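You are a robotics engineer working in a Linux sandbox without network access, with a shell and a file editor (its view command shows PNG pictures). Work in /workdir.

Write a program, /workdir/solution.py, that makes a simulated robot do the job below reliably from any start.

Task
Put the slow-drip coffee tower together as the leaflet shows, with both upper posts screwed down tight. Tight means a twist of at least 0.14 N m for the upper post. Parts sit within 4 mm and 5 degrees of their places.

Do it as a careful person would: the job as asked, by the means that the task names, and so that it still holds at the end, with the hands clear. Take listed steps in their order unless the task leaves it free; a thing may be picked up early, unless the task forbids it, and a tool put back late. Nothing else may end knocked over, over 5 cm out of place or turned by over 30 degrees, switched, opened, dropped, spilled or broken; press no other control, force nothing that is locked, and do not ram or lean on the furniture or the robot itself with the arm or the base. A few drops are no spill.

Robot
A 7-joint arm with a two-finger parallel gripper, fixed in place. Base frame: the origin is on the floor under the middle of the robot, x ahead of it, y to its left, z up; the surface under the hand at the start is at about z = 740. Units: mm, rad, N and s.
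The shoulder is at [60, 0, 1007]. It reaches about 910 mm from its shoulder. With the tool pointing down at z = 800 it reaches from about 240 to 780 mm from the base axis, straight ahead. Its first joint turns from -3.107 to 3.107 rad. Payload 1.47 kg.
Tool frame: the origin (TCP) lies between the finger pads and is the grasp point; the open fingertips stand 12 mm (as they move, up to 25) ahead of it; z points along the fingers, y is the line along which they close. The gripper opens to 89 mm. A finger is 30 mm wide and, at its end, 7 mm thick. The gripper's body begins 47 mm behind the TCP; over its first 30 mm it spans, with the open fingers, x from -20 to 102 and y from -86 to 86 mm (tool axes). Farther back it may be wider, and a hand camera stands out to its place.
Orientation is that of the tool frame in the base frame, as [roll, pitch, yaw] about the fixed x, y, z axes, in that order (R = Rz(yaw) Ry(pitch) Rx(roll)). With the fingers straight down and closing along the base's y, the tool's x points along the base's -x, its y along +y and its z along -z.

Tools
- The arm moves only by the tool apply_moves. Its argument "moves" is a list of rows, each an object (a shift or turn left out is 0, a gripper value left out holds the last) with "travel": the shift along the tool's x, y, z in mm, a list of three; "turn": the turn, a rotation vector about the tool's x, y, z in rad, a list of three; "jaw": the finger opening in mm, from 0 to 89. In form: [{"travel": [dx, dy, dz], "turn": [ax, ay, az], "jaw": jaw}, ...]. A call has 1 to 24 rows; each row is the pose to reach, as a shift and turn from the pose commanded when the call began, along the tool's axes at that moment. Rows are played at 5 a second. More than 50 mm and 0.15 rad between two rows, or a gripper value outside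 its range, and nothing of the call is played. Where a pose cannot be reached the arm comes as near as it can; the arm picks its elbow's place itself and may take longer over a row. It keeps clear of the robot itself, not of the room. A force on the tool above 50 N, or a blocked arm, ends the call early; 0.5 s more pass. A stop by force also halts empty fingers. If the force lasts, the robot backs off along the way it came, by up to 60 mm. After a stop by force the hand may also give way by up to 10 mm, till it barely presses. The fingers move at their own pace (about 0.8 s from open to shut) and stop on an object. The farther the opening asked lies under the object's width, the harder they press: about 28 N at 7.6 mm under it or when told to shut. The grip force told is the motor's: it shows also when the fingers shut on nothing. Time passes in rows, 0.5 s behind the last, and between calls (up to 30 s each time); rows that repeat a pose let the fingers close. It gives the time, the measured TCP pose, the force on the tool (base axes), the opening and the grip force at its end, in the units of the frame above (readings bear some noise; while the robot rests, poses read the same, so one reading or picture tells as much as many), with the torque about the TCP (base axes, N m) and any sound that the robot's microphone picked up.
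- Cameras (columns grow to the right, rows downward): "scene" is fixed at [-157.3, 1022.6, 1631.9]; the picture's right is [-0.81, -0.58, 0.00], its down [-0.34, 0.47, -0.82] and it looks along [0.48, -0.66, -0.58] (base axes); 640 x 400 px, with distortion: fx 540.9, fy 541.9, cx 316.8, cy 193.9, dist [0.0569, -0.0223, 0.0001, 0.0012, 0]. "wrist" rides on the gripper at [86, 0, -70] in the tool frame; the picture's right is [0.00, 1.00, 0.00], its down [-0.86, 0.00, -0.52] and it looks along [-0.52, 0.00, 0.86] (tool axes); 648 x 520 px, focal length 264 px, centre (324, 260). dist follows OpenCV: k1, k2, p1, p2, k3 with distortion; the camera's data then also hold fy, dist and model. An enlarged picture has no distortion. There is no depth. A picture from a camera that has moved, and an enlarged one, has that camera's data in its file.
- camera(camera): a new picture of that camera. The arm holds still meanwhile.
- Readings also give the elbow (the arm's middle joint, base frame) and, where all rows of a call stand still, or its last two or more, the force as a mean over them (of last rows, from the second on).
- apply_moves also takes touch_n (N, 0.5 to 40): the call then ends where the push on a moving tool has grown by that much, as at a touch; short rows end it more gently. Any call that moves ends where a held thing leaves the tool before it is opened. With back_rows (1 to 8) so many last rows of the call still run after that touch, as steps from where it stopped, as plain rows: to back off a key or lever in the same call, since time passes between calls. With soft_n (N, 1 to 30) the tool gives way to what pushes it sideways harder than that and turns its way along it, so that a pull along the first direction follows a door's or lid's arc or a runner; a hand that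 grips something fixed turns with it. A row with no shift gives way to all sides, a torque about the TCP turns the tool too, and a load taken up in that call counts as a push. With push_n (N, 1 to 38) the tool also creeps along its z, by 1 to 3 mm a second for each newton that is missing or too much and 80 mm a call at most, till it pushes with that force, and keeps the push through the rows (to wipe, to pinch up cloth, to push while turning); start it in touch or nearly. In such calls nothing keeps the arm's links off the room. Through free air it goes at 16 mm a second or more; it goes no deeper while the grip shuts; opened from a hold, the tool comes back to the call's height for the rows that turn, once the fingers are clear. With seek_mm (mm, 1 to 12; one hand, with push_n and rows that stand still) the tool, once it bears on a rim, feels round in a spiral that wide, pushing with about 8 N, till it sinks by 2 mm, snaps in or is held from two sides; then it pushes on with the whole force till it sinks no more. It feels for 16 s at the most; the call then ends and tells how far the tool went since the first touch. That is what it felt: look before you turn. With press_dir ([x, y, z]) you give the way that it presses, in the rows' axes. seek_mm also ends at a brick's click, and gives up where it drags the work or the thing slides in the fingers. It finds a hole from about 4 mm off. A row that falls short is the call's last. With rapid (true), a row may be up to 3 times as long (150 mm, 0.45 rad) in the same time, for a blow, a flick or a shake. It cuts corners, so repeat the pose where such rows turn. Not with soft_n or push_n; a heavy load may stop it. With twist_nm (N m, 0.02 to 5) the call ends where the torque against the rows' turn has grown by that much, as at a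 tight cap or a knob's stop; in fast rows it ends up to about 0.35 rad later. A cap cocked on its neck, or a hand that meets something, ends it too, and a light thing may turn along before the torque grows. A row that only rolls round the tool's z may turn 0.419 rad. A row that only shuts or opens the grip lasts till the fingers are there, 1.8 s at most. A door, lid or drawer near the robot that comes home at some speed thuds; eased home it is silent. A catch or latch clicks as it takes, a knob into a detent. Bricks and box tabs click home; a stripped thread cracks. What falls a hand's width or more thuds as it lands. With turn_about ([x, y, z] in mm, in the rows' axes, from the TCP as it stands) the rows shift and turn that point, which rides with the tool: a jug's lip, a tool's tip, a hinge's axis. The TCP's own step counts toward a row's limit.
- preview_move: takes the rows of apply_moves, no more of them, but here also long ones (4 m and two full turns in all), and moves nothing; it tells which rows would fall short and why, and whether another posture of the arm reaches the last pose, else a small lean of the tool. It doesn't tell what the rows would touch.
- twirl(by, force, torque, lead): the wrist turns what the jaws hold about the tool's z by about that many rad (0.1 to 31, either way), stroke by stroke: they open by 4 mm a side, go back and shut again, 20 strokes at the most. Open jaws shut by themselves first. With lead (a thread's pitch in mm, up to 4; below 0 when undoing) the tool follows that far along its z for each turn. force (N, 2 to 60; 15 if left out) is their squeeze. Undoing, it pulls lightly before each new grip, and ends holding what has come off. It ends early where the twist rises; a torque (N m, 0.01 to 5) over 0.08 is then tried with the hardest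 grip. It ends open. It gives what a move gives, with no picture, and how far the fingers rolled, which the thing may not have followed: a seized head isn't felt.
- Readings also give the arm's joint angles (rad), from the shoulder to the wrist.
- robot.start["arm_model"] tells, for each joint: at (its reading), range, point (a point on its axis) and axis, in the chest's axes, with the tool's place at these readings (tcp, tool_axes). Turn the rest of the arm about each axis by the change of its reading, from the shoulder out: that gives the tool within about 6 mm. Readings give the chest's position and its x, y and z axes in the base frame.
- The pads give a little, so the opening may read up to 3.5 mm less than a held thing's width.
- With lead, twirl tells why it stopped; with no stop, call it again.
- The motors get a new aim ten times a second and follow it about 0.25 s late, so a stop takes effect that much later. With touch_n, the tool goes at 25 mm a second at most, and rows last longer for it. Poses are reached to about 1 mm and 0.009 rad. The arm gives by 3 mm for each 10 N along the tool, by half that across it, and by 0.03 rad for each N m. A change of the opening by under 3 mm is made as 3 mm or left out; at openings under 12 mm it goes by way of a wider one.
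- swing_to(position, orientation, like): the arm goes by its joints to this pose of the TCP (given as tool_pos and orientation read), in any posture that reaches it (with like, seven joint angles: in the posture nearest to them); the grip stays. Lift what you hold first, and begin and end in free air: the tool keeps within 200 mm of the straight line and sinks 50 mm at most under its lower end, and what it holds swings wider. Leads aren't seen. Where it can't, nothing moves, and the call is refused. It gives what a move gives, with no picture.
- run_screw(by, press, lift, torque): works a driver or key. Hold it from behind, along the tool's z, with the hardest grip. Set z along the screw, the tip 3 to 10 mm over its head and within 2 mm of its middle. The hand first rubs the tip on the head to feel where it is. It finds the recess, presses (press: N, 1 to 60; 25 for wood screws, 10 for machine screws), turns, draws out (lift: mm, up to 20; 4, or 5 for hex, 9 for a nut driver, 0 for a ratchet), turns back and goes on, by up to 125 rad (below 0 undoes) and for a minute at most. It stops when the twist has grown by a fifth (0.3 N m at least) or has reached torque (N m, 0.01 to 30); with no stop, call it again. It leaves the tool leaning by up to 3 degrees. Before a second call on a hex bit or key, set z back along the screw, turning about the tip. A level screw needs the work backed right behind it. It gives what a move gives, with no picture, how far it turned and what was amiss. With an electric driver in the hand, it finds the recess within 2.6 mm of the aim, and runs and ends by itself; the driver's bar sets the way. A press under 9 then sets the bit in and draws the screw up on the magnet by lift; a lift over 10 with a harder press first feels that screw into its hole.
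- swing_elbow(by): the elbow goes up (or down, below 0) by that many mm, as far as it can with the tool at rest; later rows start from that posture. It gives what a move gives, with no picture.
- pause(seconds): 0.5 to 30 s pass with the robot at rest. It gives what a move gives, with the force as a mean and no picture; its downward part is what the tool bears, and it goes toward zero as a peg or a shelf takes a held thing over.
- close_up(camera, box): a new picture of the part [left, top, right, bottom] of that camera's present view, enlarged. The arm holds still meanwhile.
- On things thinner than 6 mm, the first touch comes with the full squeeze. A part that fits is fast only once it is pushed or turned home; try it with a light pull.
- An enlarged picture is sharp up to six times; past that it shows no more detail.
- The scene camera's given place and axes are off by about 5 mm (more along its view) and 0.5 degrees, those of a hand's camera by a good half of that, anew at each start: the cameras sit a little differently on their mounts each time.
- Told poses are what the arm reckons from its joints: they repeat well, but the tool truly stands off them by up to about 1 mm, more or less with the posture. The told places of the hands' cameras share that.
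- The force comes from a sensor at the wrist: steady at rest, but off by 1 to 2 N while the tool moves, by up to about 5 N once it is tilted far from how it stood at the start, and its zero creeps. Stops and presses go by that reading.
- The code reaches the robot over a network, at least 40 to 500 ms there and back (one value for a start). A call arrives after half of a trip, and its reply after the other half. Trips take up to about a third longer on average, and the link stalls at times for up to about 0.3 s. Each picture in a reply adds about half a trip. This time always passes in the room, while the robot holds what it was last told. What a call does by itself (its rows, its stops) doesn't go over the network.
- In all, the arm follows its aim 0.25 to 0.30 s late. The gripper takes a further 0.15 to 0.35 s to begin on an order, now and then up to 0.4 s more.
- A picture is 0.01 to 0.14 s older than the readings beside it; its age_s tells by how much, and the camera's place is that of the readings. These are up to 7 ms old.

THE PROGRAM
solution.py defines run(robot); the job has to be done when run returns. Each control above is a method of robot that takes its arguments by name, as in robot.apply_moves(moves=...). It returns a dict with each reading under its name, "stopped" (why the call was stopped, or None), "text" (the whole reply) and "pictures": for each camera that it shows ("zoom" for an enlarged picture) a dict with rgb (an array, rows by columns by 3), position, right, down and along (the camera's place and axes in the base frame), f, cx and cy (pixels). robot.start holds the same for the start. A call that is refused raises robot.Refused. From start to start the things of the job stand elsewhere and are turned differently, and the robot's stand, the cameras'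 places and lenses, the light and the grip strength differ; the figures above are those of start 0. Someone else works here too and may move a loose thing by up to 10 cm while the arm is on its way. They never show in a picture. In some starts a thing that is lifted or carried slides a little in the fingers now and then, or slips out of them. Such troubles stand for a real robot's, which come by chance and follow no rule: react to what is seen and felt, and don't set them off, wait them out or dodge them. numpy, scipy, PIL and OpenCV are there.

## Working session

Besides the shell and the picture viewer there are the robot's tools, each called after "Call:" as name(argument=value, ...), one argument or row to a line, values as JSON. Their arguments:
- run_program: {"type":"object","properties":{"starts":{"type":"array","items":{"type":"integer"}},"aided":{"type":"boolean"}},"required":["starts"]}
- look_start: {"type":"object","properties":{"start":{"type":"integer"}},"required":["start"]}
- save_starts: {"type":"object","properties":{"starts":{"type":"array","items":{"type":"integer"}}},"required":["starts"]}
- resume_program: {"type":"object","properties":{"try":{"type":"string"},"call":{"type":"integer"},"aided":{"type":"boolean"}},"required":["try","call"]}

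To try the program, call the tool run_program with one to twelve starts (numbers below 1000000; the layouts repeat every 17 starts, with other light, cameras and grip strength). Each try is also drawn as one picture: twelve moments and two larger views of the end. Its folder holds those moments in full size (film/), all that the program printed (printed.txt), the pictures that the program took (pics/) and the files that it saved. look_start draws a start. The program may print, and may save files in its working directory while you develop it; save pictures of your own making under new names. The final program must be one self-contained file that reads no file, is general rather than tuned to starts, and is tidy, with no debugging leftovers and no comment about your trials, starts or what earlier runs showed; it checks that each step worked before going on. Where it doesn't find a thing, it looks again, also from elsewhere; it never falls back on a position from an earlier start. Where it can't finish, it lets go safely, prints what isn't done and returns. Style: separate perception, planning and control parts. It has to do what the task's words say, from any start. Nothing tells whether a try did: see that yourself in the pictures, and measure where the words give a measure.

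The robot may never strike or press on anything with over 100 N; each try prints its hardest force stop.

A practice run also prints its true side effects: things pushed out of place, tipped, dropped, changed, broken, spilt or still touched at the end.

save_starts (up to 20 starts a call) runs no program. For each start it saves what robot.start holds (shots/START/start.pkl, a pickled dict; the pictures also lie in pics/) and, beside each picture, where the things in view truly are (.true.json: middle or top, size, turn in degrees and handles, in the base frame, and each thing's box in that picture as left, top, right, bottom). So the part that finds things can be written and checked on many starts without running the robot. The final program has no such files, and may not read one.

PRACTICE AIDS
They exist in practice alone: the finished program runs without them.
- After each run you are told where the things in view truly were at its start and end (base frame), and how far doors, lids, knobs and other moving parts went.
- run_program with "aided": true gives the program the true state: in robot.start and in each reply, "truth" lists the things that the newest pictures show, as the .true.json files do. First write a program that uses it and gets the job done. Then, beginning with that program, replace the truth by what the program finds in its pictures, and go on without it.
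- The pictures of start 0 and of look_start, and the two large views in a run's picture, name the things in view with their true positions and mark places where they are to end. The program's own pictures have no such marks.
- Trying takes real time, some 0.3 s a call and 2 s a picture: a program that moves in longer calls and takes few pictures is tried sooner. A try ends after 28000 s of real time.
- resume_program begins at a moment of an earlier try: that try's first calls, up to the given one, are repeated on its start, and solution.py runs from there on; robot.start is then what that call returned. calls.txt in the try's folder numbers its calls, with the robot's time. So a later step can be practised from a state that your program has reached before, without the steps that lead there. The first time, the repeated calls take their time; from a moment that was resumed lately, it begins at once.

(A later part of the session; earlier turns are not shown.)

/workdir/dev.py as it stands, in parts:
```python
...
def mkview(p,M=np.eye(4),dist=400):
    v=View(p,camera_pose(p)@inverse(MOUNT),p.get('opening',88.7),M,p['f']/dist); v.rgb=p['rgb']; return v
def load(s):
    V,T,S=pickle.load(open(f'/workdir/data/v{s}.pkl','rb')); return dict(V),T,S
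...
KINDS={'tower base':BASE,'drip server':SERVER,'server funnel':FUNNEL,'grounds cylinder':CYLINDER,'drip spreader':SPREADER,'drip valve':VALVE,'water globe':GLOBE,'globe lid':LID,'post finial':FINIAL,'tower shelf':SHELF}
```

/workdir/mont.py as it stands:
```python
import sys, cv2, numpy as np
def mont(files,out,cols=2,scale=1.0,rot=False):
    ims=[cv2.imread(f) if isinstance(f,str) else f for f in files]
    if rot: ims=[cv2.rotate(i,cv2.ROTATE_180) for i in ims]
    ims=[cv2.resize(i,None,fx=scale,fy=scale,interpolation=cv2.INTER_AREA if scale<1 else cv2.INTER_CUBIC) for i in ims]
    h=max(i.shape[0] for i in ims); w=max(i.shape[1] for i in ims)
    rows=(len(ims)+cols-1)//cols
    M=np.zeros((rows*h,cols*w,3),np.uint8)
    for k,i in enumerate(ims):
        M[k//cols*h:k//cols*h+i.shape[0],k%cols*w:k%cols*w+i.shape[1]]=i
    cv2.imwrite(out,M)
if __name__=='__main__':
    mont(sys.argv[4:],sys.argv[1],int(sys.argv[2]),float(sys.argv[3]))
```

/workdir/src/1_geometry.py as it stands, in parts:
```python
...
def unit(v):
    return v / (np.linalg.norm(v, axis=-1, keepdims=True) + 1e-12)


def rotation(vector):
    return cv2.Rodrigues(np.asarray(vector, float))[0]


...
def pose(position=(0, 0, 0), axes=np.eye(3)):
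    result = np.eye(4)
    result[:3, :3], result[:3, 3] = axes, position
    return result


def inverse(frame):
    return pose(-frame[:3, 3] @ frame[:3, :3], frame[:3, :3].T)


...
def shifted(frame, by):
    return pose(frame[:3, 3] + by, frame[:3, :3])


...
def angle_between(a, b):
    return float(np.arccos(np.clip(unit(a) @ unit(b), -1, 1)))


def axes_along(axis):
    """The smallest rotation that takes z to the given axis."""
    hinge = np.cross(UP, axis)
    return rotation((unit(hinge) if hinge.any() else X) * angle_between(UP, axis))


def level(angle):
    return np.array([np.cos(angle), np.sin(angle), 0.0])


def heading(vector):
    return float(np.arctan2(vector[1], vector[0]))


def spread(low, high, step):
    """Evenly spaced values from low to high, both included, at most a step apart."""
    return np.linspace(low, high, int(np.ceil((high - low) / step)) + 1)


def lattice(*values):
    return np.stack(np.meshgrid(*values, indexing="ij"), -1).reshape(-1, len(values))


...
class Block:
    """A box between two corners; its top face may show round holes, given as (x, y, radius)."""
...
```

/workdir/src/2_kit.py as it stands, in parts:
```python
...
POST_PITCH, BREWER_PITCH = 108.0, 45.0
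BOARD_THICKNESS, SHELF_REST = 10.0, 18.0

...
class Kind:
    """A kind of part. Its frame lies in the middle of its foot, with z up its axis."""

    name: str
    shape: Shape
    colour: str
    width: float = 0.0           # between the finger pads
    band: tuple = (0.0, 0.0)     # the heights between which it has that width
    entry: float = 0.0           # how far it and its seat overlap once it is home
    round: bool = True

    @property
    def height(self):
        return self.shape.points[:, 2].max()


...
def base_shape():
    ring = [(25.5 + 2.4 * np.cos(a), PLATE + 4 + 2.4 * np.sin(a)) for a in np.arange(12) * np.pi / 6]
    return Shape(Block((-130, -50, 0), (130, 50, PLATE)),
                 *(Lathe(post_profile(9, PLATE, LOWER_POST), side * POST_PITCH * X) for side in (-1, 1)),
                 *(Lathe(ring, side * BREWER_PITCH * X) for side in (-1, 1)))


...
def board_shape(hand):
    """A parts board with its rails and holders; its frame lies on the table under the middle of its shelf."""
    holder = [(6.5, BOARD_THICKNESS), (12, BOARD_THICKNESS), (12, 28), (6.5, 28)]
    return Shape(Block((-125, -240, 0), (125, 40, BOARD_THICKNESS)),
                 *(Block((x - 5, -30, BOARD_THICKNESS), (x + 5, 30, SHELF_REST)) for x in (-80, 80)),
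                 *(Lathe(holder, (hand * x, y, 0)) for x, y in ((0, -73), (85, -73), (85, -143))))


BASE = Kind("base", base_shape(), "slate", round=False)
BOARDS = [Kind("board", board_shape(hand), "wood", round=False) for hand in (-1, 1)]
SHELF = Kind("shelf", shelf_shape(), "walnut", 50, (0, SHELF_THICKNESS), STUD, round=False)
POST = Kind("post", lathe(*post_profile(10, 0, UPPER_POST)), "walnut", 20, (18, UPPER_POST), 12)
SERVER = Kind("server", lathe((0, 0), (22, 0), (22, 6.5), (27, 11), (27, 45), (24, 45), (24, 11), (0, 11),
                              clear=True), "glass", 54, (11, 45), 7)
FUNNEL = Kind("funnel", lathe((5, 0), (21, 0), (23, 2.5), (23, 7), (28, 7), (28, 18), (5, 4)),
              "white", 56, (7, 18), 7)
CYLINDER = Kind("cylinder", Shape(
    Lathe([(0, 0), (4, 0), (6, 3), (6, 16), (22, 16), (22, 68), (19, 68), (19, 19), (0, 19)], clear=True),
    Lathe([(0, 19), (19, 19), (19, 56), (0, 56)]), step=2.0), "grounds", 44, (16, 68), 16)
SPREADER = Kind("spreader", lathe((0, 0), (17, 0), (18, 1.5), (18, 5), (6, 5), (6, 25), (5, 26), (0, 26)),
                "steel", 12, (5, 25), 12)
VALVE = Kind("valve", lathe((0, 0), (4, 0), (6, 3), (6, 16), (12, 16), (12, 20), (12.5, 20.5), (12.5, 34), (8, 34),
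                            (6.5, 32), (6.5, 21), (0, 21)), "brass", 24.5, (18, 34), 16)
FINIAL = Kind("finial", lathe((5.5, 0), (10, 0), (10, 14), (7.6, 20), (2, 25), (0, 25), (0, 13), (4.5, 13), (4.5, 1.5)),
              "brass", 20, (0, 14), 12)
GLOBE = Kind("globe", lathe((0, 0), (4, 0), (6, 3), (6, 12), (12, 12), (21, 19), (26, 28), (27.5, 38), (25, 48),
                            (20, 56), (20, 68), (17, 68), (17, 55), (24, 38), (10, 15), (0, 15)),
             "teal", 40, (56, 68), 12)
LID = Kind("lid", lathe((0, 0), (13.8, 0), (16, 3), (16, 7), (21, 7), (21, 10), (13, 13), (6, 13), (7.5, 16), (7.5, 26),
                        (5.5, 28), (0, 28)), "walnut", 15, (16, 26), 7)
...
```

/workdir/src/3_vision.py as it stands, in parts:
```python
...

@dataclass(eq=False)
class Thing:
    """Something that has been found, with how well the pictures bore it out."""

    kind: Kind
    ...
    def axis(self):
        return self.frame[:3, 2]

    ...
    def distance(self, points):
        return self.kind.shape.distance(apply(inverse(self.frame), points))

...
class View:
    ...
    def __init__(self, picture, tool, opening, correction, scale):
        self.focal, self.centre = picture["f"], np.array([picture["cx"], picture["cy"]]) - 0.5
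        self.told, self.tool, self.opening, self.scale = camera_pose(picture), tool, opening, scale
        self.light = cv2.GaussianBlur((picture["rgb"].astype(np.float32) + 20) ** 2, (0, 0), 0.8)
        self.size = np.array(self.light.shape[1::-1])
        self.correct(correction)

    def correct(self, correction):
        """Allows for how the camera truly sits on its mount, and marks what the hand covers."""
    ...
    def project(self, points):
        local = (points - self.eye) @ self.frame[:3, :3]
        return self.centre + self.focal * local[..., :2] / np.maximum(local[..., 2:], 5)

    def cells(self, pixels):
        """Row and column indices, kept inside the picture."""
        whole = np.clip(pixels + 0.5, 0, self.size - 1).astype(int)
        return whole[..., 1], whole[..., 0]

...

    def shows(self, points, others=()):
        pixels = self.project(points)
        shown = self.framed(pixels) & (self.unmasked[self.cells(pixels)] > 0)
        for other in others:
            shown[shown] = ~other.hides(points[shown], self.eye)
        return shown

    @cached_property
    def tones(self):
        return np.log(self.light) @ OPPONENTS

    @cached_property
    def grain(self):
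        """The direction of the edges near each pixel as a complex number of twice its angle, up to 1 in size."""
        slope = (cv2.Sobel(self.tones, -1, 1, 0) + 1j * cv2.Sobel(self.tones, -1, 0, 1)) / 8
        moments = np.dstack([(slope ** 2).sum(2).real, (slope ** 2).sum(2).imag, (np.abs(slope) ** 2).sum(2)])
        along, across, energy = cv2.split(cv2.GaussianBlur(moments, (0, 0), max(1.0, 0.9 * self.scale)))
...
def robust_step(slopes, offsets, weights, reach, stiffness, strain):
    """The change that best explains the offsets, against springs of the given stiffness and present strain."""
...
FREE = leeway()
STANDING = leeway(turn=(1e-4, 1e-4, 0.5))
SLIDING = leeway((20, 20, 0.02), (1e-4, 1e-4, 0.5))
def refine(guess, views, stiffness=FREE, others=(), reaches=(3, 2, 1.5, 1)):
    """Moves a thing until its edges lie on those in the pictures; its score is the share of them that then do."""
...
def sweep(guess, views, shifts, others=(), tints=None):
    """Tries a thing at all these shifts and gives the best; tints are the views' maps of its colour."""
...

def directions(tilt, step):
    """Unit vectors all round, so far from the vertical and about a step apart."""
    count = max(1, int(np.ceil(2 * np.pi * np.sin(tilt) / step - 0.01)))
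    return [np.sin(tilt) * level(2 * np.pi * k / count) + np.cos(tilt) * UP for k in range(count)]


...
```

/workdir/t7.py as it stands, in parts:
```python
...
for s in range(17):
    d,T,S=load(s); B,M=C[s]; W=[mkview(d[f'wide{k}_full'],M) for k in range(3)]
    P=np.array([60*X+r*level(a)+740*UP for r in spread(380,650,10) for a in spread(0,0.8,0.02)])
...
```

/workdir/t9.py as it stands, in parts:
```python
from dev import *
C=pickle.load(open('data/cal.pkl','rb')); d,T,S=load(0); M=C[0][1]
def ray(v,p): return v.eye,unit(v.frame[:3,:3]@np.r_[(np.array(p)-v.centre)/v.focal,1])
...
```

```bash
cd /workdir
python3 - <<'EOF'
s=open('src/2_kit.py').read()
s=s.replace("Block((-125, -240, 0), (125, 40, BOARD_THICKNESS))","Block((-130, -248, 0), (130, 32, BOARD_THICKNESS))")
s=s.replace("Block((x - 5, -30, BOARD_THICKNESS), (x + 5, 30, SHELF_REST))","Block((x - 4, -28, BOARD_THICKNESS), (x + 4, 28, SHELF_REST))")
s=s.replace("BOARD_THICKNESS, SHELF_REST = 10.0, 18.0","BOARD_THICKNESS, SHELF_REST, HOLDER_TOP = 10.0, 18.0, 28.0")
s=s.replace("(12, 28), (6.5, 28)]","(12, HOLDER_TOP), (6.5, HOLDER_TOP)]")
s=s.replace("    round: bool = True\n","    round: bool = True\n    rests: tuple = (0.0, BOARD_THICKNESS)    # how high above the table its foot may be when it stands upright\n")
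s=s.replace('base_shape(), "slate", round=False)','base_shape(), "slate", round=False, rests=(0,))')
s=s.replace('"wood", round=False)','"wood", round=False, rests=(0,))')
s=s.replace("STUD, round=False)","STUD, round=False,\n             rests=(0, BOARD_THICKNESS, SHELF_REST))")
s=s.replace('"grounds", 44, (16, 68), 16)','"grounds", 44, (16, 68), 16,\n    rests=(0, BOARD_THICKNESS, HOLDER_TOP - 16))')
s=s.replace('"brass", 24.5, (18, 34), 16)','"brass", 24.5, (18, 34), 16,\n             rests=(0, BOARD_THICKNESS, HOLDER_TOP - 16))')
s=s.replace('"teal", 40, (56, 68), 12)','"teal", 40, (56, 68), 12, rests=(0, BOARD_THICKNESS, HOLDER_TOP - 12))')
open('src/2_kit.py','w').write(s)
s=open('src/3_vision.py').read()
s=s[:s.index("\n\ndef directions")]
s=s.replace("self.size = np.array(self.light.shape[1::-1])","self.size, self.tints = np.array(self.light.shape[1::-1]), {}")
s=s.replace('''    @cached_property
    def grain(self):''','''    def tint(self, colour, table_tone):
        """How much each pixel looks like that colour, from 0 to 1."""
        if colour not in self.tints:
            tones, (low, high) = self.tones - table_tone, np.float32(COLOURS[colour]).T
            tint = np.clip(np.minimum(tones - low, high - tones) / np.float32([0.2, 0.06, 0.06]) + 0.5, 0, 1).min(2)
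            if colour == "glass":
                redness, around = cv2.blur(np.minimum(tones[..., 1], 0.05), (5, 5)), int(75 * self.scale)
                dip = cv2.morphologyEx(redness, cv2.MORPH_BLACKHAT, np.ones((around, around), np.uint8))
                tint *= np.clip((dip - 0.02) / 0.06, 0, 1)
            self.tints[colour] = tint * self.unmasked
        return self.tints[colour]

    @cached_property
    def grain(self):''')
s=s.replace('''

@dataclass(eq=False)
class Thing:''','''COLOURS = {                                                             # the ranges of those three, beside the table's
    "wood": [(-0.55, 0.5), (-0.17, 0.2), (-0.15, 0.1)], "glass": [(-0.5, 0.4), (-0.3, 0.1), (-0.15, 0.1)],
    "white": [(0.05, 2), (-0.45, -0.1), (0.13, 0.45)], "steel": [(-0.6, 2), (-0.45, -0.08), (0.14, 0.45)],
    "slate": [(-2, -0.45), (-0.42, -0.1), (0.18, 0.45)], "grounds": [(-1.5, -0.35), (-0.15, 0.08), (0.06, 0.26)],
    "walnut": [(-1.5, -0.3), (0.03, 0.33), (-0.08, 0.2)], "teal": [(-2, 0.3), (-2, -0.33), (0, 0.6)],
    "brass": [(-2, 2), (-0.4, 0.7), (-2, -0.2)]}


@dataclass(eq=False)
class Thing:''')
open('src/3_vision.py','w').write(s)
EOF
cat > src/4_scene.py <<'EOF'


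# ======================================================================================
# Perception: finding things on the table
# ======================================================================================

NOMINAL_TABLE = 740.0
FOUND, PLAINLY_FOUND = 0.40, 0.55       # scores of a fit
CELL = 4.0
FLOOR_PLAN = lattice(np.arange(-200, 1100, CELL), np.arange(-900, 1100, CELL), [0.0]).reshape(325, 500, 3)


def best_of(things):
    return max(things, key=lambda thing: thing.score)


def disc(radius):
    return cv2.getStructuringElement(cv2.MORPH_ELLIPSE, (2 * round(radius) + 1,) * 2)


def all_round(tilt, step):
    """Rotations that tilt the z axis so far, in directions about a step apart."""
    count = max(1, int(np.ceil(2 * np.pi * np.sin(tilt) / step - 0.01)))
    return [axes_along(np.sin(tilt) * level(2 * np.pi * k / count) + np.cos(tilt) * UP) for k in range(count)]


def stood_up(thing, foot):
    """The thing set upright on the spot, with its foot at that height."""
    axes = np.eye(3) if thing.kind.round else rotation(heading(thing.frame[:3, 0]) * UP)
    offset = axes @ thing.kind.shape.middle
    return Thing(thing.kind, pose([*(thing.middle - offset)[:2], foot], axes))


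def calibrate(base, views):
    """Finds how the camera sits on its mount, and the base's pose, from pictures of the base from all round."""
    base, correction = Thing(base.kind, base.frame), np.eye(4)
    for reach in (9, 6, 4, 3, 2, 1.5, 1, 1):
        rows = []
        for view in views:
            view.correct(correction)
            points, tangents, weights = view.outline(base, 300)
            across, offsets, sure = view.offsets(points, tangents, reach)
            rows.append((np.c_[across, np.cross(points - base.middle, across)[:, 2], -across @ view.frame[:3, :3],
                               np.cross(across, points - view.eye) @ view.frame[:3, :3]], offsets, sure * weights))
        slopes, offsets, weights = map(np.concatenate, zip(*rows))
        change = robust_step(slopes, offsets, weights, reach, 1e-3 * np.eye(10), np.zeros(10))
        base.frame = pose(base.frame[:3, 3] + change[:3], rotation(change[3] * UP) @ base.frame[:3, :3])
        correction = correction @ pose(change[4:7], rotation(change[7:]))
    for view in views:
        view.correct(correction)
    return refine(base, views, STANDING, reaches=(1,)), correction


class Table:
    """The table top as the views show it, and the search for things on it."""

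    def __init__(self, views):
        self.height = NOMINAL_TABLE
        ahead = FLOOR_PLAN[(np.abs(np.linalg.norm(FLOOR_PLAN, axis=2) - 550) < 130)] + self.height * UP
        tones = np.vstack([view.tones[view.cells(view.project(ahead[view.shows(ahead)]))] for view in views])
        self.tone = np.median(tones[tones[:, 0] > np.percentile(tones[:, 0], 90) - 0.4], 0)
        self.trace(views)

    def plan_of(self, colour, views, height=0.0, area=None, others=()):
        """The colour's share in each cell of the floor plan at that height, and how many views show the cell."""
        area = np.ones(FLOOR_PLAN.shape[:2], bool) if area is None else area
        points = FLOOR_PLAN[area] + (self.height + height) * UP
        share, count = np.zeros((2, *area.shape), np.float32)
        for view in views:
            tint, shown = view.tint(colour, self.tone).copy(), view.shows(points)
            for other in others:
                cv2.fillConvexPoly(tint, cv2.convexHull(view.project(other.points[::5]).astype(np.int32)), 0)
            share[area] += tint[view.cells(view.project(points))] * shown
            count[area] += shown
        return share / np.maximum(count, 1), count

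    def trace(self, views):
        """Outlines the table top, and the leaflet that stands at its back."""
        wood = cv2.morphologyEx(np.uint8(self.plan_of("wood", views)[0] > 0.7), cv2.MORPH_OPEN, disc(2))
        outline = max(cv2.findContours(wood, cv2.RETR_EXTERNAL, cv2.CHAIN_APPROX_SIMPLE)[0], key=cv2.contourArea)
        hull = cv2.approxPolyDP(cv2.convexHull(outline), 1.0, True)
        self.top = cv2.fillConvexPoly(np.zeros_like(wood), hull, 1) > 0
        corners = FLOOR_PLAN[hull[:, 0, 1], hull[:, 0, 0]]
        sides = np.roll(corners, -1, 0) - corners
        front = np.argmax(np.linalg.norm(sides, axis=1) / np.linalg.norm(corners + sides / 2, axis=1))
        self.back = unit(np.cross(sides[front], UP))
        self.back *= np.sign(self.back @ corners[front])
        paper = np.uint8(self.plan_of("steel", views)[0] > 0.5)
        paper = cv2.morphologyEx(paper, cv2.MORPH_CLOSE, disc(2))
        blobs = [FLOOR_PLAN[blob[:, 0, 1], blob[:, 0, 0]]
                 for blob in cv2.findContours(paper, cv2.RETR_EXTERNAL, cv2.CHAIN_APPROX_NONE)[0]]
        behind = corners[front] @ self.back + 250
        self.paper = [blob for blob in blobs if np.ptp(blob, axis=0).max() > 100 and (blob @ self.back).min() > behind]

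    def seeds(self, kind, views, area, others, count):
        """The likeliest spots for a thing of that kind, by its colour."""
        size, middle = kind.shape.radius / CELL, kind.shape.middle[2] * kind.round
        votes = np.max([cv2.GaussianBlur(self.plan_of(kind.colour, views, height, area, others)[0] ** 1.5, (0, 0),
                                         0.45 * size) for height in (middle + 5, 15)], 0)
        peaks = (votes == cv2.dilate(votes, disc(0.6 * size))) & (votes > 0.03)
        return FLOOR_PLAN[peaks][np.argsort(-votes[peaks])[:count]]

    def search(self, kind, spot, views, attitudes, span, others):
        """The best fit near a spot, from first guesses in these attitudes."""
        step = max(2.5, 1.8 / np.mean([view.scale for view in views]), span / 12)
        tints, guesses = [view.tint(kind.colour, self.tone) for view in views], []
        for axes in attitudes:
            rests = kind.rests if axes[2, 2] > 0.999 else (0, 3.5, 7, 10, 14, 18)
            guess = Thing(kind, pose(axes=axes))
            guess.frame = shifted(guess.frame, [*(spot - guess.middle)[:2], self.height - guess.points[:, 2].min()])
            shifts = lattice(spread(-span, span, step), spread(-span, span, step), rests)
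            guesses.append(sweep(guess, views, shifts, others, tints))
        guesses.sort(key=lambda guess: -guess.score)
        fits = [refine(guess, views, FREE if kind.round else STANDING, others, (1.5 * step, step, 1.5, 1))
                for guess in guesses[:4] if guess.score > 0.8 * guesses[0].score]
        return best_of([self.settled(fit, views, others) for fit in fits])

    def settled(self, fit, views, others):
        """The fit, or the thing upright on what is under it where the pictures bear that out about as well."""
        options = [fit]
        for rest in fit.kind.rests:
            if fit.axis[2] > 0.97 and abs(fit.frame[2, 3] - self.height - rest) < 5:
                options.append(refine(stood_up(fit, self.height + rest), views, SLIDING, others, (2, 1)))
                options[-1].score += 0.04
        best = best_of(options)
        inside = best.points[::7]
        shares = np.concatenate([view.tint(fit.kind.colour, self.tone)[view.cells(view.project(inside))][
            view.shows(inside, others)] for view in views] + [[0]])
        best.score *= min(1.0, 0.5 + 2 * shares.mean())
        return best

    def identify(self, kind, spot, views, others, span=None):
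        """The thing of that kind near a spot, however it lies."""
        span = span or 8 + 0.22 * kind.shape.radius
        others = [other for other in others if other.distance(spot + (self.height + 40) * UP) < 150]
        if not kind.round:
            yaws = np.arange(0, np.pi, 0.04)
            return self.search(kind, spot, views, [rotation(yaw * UP) for yaw in yaws], span, others)
        fits = []
        for tilts in ((0,), (15, 30), (45, 60, 75, 90, 105), (125, 150, 180)):
            attitudes = [axes for tilt in tilts for axes in all_round(np.radians(tilt), 0.27)]
            fits.append(self.search(kind, spot, views, attitudes, span, others))
            if fits[-1].score > PLAINLY_FOUND:
                break
        return best_of(fits)

    def find(self, kind, wanted, views, area, others):
        """Up to so many things of that kind in the area, apart from those that are known."""
        found = []
        solid = [other for other in others if other.kind not in BOARDS]
        for spot in self.seeds(kind, views, area, solid, wanted + 3):
            fit = self.identify(kind, spot, views, others)
            clashes = any(np.mean(other.distance(fit.points) < -1) > 0.1 or
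                          np.linalg.norm(other.middle - fit.middle) < 12 for other in others + found)
            if DEBUG: DEBUG.append((kind.name, spot, fit, clashes))
            if fit.score > FOUND and not clashes:
                found.append(fit)
            if sum(thing.score > PLAINLY_FOUND for thing in found) >= wanted:
                break
        return sorted(found, key=lambda thing: -thing.score)[:wanted]

    def board_under(self, shelf, views):
        """The parts board that a shelf lies on."""
        along = shelf.frame[:3, 0] * np.sign(shelf.frame[:3, 1] @ self.back)
        frame = pose([*shelf.frame[:2, 3], self.height], rotation(heading(along) * UP))
        return best_of([refine(Thing(kind, frame), views, SLIDING, [shelf]) for kind in BOARDS])
DEBUG=None
EOF
cat > t10.py <<'EOF'
from dev import *
import dev
C=pickle.load(open('data/cal.pkl','rb'))
def survey(s):
    d,T,S=load(s); B,M=C[s]; t0=time.time(); dev.DEBUG=[0]
    W=[mkview(d[f'wide{k}_full'],dist=470) for k in range(3)]
    tb=Table(W); base=tb.find(BASE,1,W,tb.top,[])
    line=f'{s} base {base[0].score:.2f} {np.linalg.norm(base[0].middle-T[0]["centre"]):.1f} back {np.degrees(heading(tb.back)):.1f} paper {len(tb.paper)}'
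    for w in W: w.correct(M)
    base=Thing(BASE,B); things=[base]
    shelves=tb.find(SHELF,2,W,tb.top,things); things+=shelves; line+=f' shelves {[round(x.score,2) for x in shelves]} t={time.time()-t0:.0f}'
    shelves.sort(key=lambda t:-heading(t.middle))
    for sh,side in zip(shelves,'LR'):
        V=[mkview(d[side+str(k)],M) for k in range(3)]
        sh.frame=refine(sh,V,STANDING).frame
        bd=tb.board_under(sh,V); things.append(bd); line+=f'\n   {side} board{BOARDS.index(bd.kind)} {bd.score:.2f} {(inverse(sh.frame)@bd.frame)[:2,3]}'
        area=tb.top&(np.linalg.norm((FLOOR_PLAN-bd.middle)[...,:2],axis=2)<300)
        for kind in (POST,GLOBE,CYLINDER,FUNNEL,LID,SERVER,SPREADER,VALVE,FINIAL):
            n=len(dev.DEBUG); f=tb.find(kind,1,V,area,things); things+=f; tried=[round(x[2].score,2) for x in dev.DEBUG[n:]]
            tr=[t for t in (T[1:10] if side=='L' else T[10:]) if KINDS[t['name']] is kind]
            bad=''
            if f and tr:
                e=np.linalg.norm(f[0].middle-tr[0]['centre']); te=np.degrees(angle_between(f[0].axis,UP))-tr[0]['tilt']
                if e>2.5 or abs(te)>4: bad=f' !!{e:.1f},{te:.0f}'
            if not f: bad=' MISSING'
            line+=f' {kind.name[:4]}{tried if len(tried)!=1 else tried[0]}{bad}'
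    tb.trace(W+[mkview(d[side+str(k)+'_full'],M) for side in 'LR' for k in range(3)])
    print(line,f't={time.time()-t0:.0f}',flush=True)
    pickle.dump(([(t.kind.name,BOARDS.index(t.kind) if t.kind in BOARDS else 0,t.frame,t.score) for t in things],tb.__dict__,S),open(f'data/w{s}.pkl','wb'))
for s in sys.argv[1:]: survey(int(s))
EOF
(timeout 560 python3 t10.py 0 2 4 6 8 10 12 14 16 > tmp/o1 2>&1 & timeout 560 python3 t10.py 1 3 5 7 9 11 13 15 >tmp/o2 2>&1; wait); cat tmp/o1 tmp/o2
```

```text
0 base 0.51 1.1 back 0.2 paper 1 shelves [0.8, 0.78] t=7
   L board1 0.40 [0.35 0.39] post[0.26, 0.28, 0.23, 0.44] glob0.71 cyli0.75 funn0.81 lid0.8 serv0.65 spre0.61 valv0.61 fini0.73 !!1.1,6
   R board0 0.53 [0.2  0.12] post[0.35, 0.3, 0.24, 0.29] MISSING glob0.75 cyli0.66 funn0.79 lid0.8 serv[0.32, 0.25, 0.69] spre0.64 valv0.59 !!2.3,5 fini[0.45, np.float64(0.49), np.float64(0.53)] t=55
2 base 0.60 4.7 back 0.2 paper 0 shelves [0.79, 0.78] t=4
   L board1 0.41 [-0.04  0.1 ] post[0.27, 0.32, 0.28, 0.36] MISSING glob0.71 cyli[0.53, 0.19, 0.21, 0.77] funn0.87 lid0.75 serv0.7 spre0.62 valv0.64 fini[0.7, np.float64(0.5)] !!95.5,0
   R board0 0.51 [ 0.17 -0.01] post[0.29, 0.4] MISSING glob0.74 cyli0.76 funn0.83 lid0.75 serv[0.26, 0.25, 0.27, 0.69] spre0.71 valv0.61 fini[0.65, np.float64(0.57), np.float64(0.24), np.float64(0.47)] MISSING t=61
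4 base 0.62 6.1 back 45.5 paper 1 shelves [0.8, 0.77] t=5
   L board1 0.41 [1.22 0.71] post[0.23, 0.44, 0.39, 0.56] glob0.75 cyli[0.32, 0.78] funn0.87 lid0.84 serv[0.33, 0.72] spre0.66 valv0.57 fini[0.68, np.float64(0.14)] MISSING
   R board0 0.42 [-1.22  1.1 ] post[0.3, 0.29, 0.36, 0.35] MISSING glob0.76 cyli0.76 funn0.83 lid0.82 serv0.73 spre0.56 valv0.62 !!2.5,3 fini0.65 t=40
6 base 0.73 6.0 back 45.0 paper 1 shelves [0.73] t=5
   L board0 0.00 [ 0. -0.] post[] MISSING glob[] MISSING cyli[] MISSING funn[] MISSING lid[] MISSING serv[] MISSING spre[] MISSING valv[] MISSING fini[] MISSING t=7
8 base 0.76 4.5 back 45.2 paper 1 shelves [0.74, 0.69] t=5
   L board1 0.34 [0.31 0.69] post[0.65, 0.21, 0.46, 0.43] glob0.71 cyli0.68 funn0.76 lid0.76 serv0.57 spre0.67 valv0.55 !!3.0,4 fini0.68 !!1.0,6
   R board0 0.37 [-0.21  0.94] post[0.24, 0.26, 0.2, 0.34] MISSING glob0.73 cyli0.63 funn0.77 lid[0.19, 0.77, 0.2, 0.19] MISSING serv0.62 spre0.69 valv0.61 fini0.7 t=40
10 base 0.69 3.9 back 45.3 paper 1 shelves [0.8, 0.74] t=4
   L board1 0.33 [0.53 0.92] post[0.24, 0.33, 0.66] glob0.72 cyli0.74 funn0.82 lid0.82 serv[0.19, 0.57] spre0.66 valv0.61 fini0.63 MISSING
   R board0 0.55 [0.16 0.28] post[np.float64(0.32), 0.51, np.float64(0.38), 0.31] glob0.75 cyli0.57 !!257.5,26 funn0.81 lid0.77 serv[0.2, 0.23, 0.18, 0.67] spre0.61 valv0.59 fini[0.64, 0.71] MISSING t=54
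12 base 0.55 6.1 back 0.5 paper 1 shelves [0.8, 0.8] t=9
   L board1 0.46 [0.2  0.11] post[0.43, 0.24, 0.44, 0.28] glob0.65 cyli0.72 funn0.75 lid0.75 serv0.67 spre0.68 valv0.57 fini0.69 !!1.4,5
   R board0 0.41 [-0.64  1.06] post[0.27, 0.3, 0.33, np.float64(0.21)] MISSING glob0.71 cyli0.7 funn0.78 lid0.68 serv[0.53, 0.24, 0.33, 0.26] spre0.6 valv0.59 !!3.6,6 fini[0.59, 0.47, np.float64(0.3), np.float64(0.22)] MISSING t=65
14 base 0.72 4.3 back 0.2 paper 1 shelves [0.84, 0.77] t=5
   L board1 0.41 [1.09 0.55] post[0.37, 0.19, 0.2, np.float64(0.44)] MISSING glob0.73 cyli0.75 funn0.82 lid0.81 serv0.59 spre0.62 valv0.58 !!2.5,5 fini0.72 !!0.7,6
   R board0 0.52 [0.03 0.21] post[0.29, 0.28, 0.34, 0.2] MISSING glob0.69 cyli0.71 funn0.83 lid0.64 serv[0.24, 0.18, 0.65] spre0.73 valv0.62 fini0.63 t=44
16 base 0.73 5.6 back 45.0 paper 1 shelves [0.81, 0.75] t=4
   L board1 0.42 [0.65 0.72] post[0.27, 0.64, 0.28, 0.29] MISSING glob0.72 cyli0.72 funn0.84 lid0.77 serv[0.2, 0.22, 0.21, 0.66] spre0.56 valv0.59 fini[0.67, np.float64(0.49), np.float64(0.21), np.float64(0.32)] !!46.8,0
   R board0 0.43 [-0.1   0.68] post[0.3, 0.37, np.float64(0.21), 0.45] glob0.69 cyli0.73 funn0.85 lid0.76 serv[0.53, 0.23, np.float64(0.17), np.float64(0.27)] spre[0.5, 0.37, 0.31, 0.31] valv0.62 !!2.6,4 fini[0.61, np.float64(0.5), np.float64(0.26), np.float64(0.44)] MISSING t=83
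1 base 0.75 2.5 back 45.4 paper 1 shelves [0.72, 0.67] t=5
   L board1 0.40 [0.92 0.86] post[0.54, 0.25, 0.45, 0.41] glob0.72 cyli0.71 funn0.77 lid0.74 serv[0.16, 0.59] spre0.69 valv0.6 fini0.61
   R board0 0.42 [-0.58  0.62] post[0.31, 0.23, 0.25, 0.28] MISSING glob0.71 cyli0.65 funn0.77 lid0.76 serv0.64 spre0.67 valv[0.54, 0.33, np.float64(0.26), np.float64(0.36)] !!2.1,4 fini0.6 t=54
3 base 0.66 7.2 back 0.0 paper 1 shelves [0.79, 0.77] t=4
   L board1 0.37 [0.93 1.02] post[0.22, 0.41, 0.56, 0.24] glob0.72 cyli[0.26, 0.67] funn0.77 lid0.68 serv[0.52, 0.25, 0.22, 0.16] spre0.64 valv0.57 fini0.68 !!1.0,7
   R board0 0.41 [-0.28  0.33] post[0.29, 0.22, 0.35, 0.32] MISSING glob0.73 cyli[0.34, 0.68] funn0.81 lid0.74 serv[0.17, 0.52, 0.21, np.float64(0.14)] spre0.69 valv0.55 !!1.4,5 fini[0.48, np.float64(0.46), np.float64(0.48), np.float64(0.28)] t=94
5 base 0.75 3.2 back 44.8 paper 1 shelves [0.77, 0.67] t=4
   L board1 0.39 [1.14 0.91] post[0.23, 0.22, 0.35, 0.37] MISSING glob0.7 cyli0.7 funn0.76 lid0.73 serv[0.16, 0.64] spre[0.5, 0.47, np.float64(0.38)] valv0.59 fini[0.61, np.float64(0.34), np.float64(0.17), np.float64(0.44)] MISSING
   R board0 0.50 [-0.4   0.74] post[0.26, 0.21, 0.31, np.float64(0.21)] MISSING glob0.71 cyli0.65 funn0.81 lid0.81 serv0.65 spre0.67 valv[0.55, 0.38, np.float64(0.28), np.float64(0.15)] !!2.4,5 fini0.56 t=69
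7 base 0.65 2.3 back 0.2 paper 1 shelves [0.8, 0.77] t=5
   L board1 0.38 [0.27 1.4 ] post[0.25, 0.26, 0.27, 0.67] glob0.7 cyli0.73 funn0.76 lid0.76 serv[0.55, 0.33, 0.17, 0.26] spre[0.54, 0.4, 0.64] !!376.6,17 valv0.64 fini0.71 !!0.9,5
   R board0 0.54 [ 0.25 -0.07] post[0.28, np.float64(0.24), 0.59, 0.37] MISSING glob0.69 cyli0.57 funn0.82 lid0.65 serv[0.25, 0.33, 0.32, np.float64(0.2)] MISSING spre0.69 valv0.59 fini0.72 t=86
9 base 0.84 2.3 back 44.8 paper 1 shelves [0.82, 0.75] t=4
   L board1 0.40 [1.25 0.78] post[0.2, 0.3, 0.37, 0.33] MISSING glob0.68 cyli0.71 funn0.77 lid0.66 serv[0.22, 0.66] spre0.55 valv0.59 fini[0.59, np.float64(0.37), np.float64(0.22), np.float64(0.4)] MISSING
   R board0 0.49 [0.02 0.15] post[0.25, 0.21, 0.29, 0.25] MISSING glob0.62 cyli0.57 !!206.7,117 funn0.8 lid[0.18, 0.21, 0.19, 0.12] MISSING serv[0.31, 0.19, 0.54, 0.27] spre0.7 valv0.58 fini[0.63, np.float64(0.44), np.float64(0.21), np.float64(0.49)] MISSING t=87
11 base 0.74 3.8 back 0.0 paper 1 shelves [0.78, 0.76] t=4
   L board1 0.40 [0.86 0.82] post[0.25, 0.36, 0.32, 0.32] MISSING glob0.75 cyli0.73 funn0.84 lid0.82 serv0.67 spre0.66 valv0.59 fini[0.68, np.float64(0.46), np.float64(0.2), np.float64(0.46)] !!115.6,0
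   R board0 0.51 [-0.15  0.87] post[0.3, 0.27, np.float64(0.19), np.float64(0.23)] MISSING glob0.75 cyli[0.41, 0.24, 0.37, 0.37] !!20.5,26 funn0.87 lid0.8 serv[0.3, 0.69] spre0.74 valv0.57 fini0.71 t=53
13 base 0.78 3.9 back 45.2 paper 0 shelves [0.76, 0.71] t=4
   L board1 0.32 [0.33 0.84] post[0.43, 0.29, 0.34, 0.45] glob0.71 cyli0.67 funn0.73 lid0.68 serv0.58 spre[0.51, 0.35, 0.3, np.float64(0.25)] valv0.6 fini0.64 !!1.5,8
   R board0 0.42 [-0.    0.18] post[0.24, 0.23, 0.41, 0.24] MISSING glob0.73 cyli0.69 funn0.8 lid0.8 serv0.66 spre0.69 valv0.59 !!2.1,4 fini[0.6, np.float64(0.48), np.float64(0.21), np.float64(0.22)] MISSING t=37
15 base 0.72 3.7 back 45.2 paper 1 shelves [0.78, 0.68] t=4
   L board1 0.44 [0.17 1.36] post[0.21, 0.3, 0.43, 0.41] glob0.68 cyli[0.5, 0.37, 0.29, 0.24] funn0.77 lid0.79 serv[0.13, 0.61] spre0.68 valv0.59 fini0.58 !!0.8,7
   R board0 0.42 [-0.66  1.15] post[0.3, 0.31, 0.11, np.float64(0.27)] MISSING glob0.7 cyli0.73 funn0.82 lid0.67 serv[0.54, 0.25, np.float64(0.15), np.float64(0.22)] spre0.59 valv0.6 !!2.7,5 fini0.69 t=61
```

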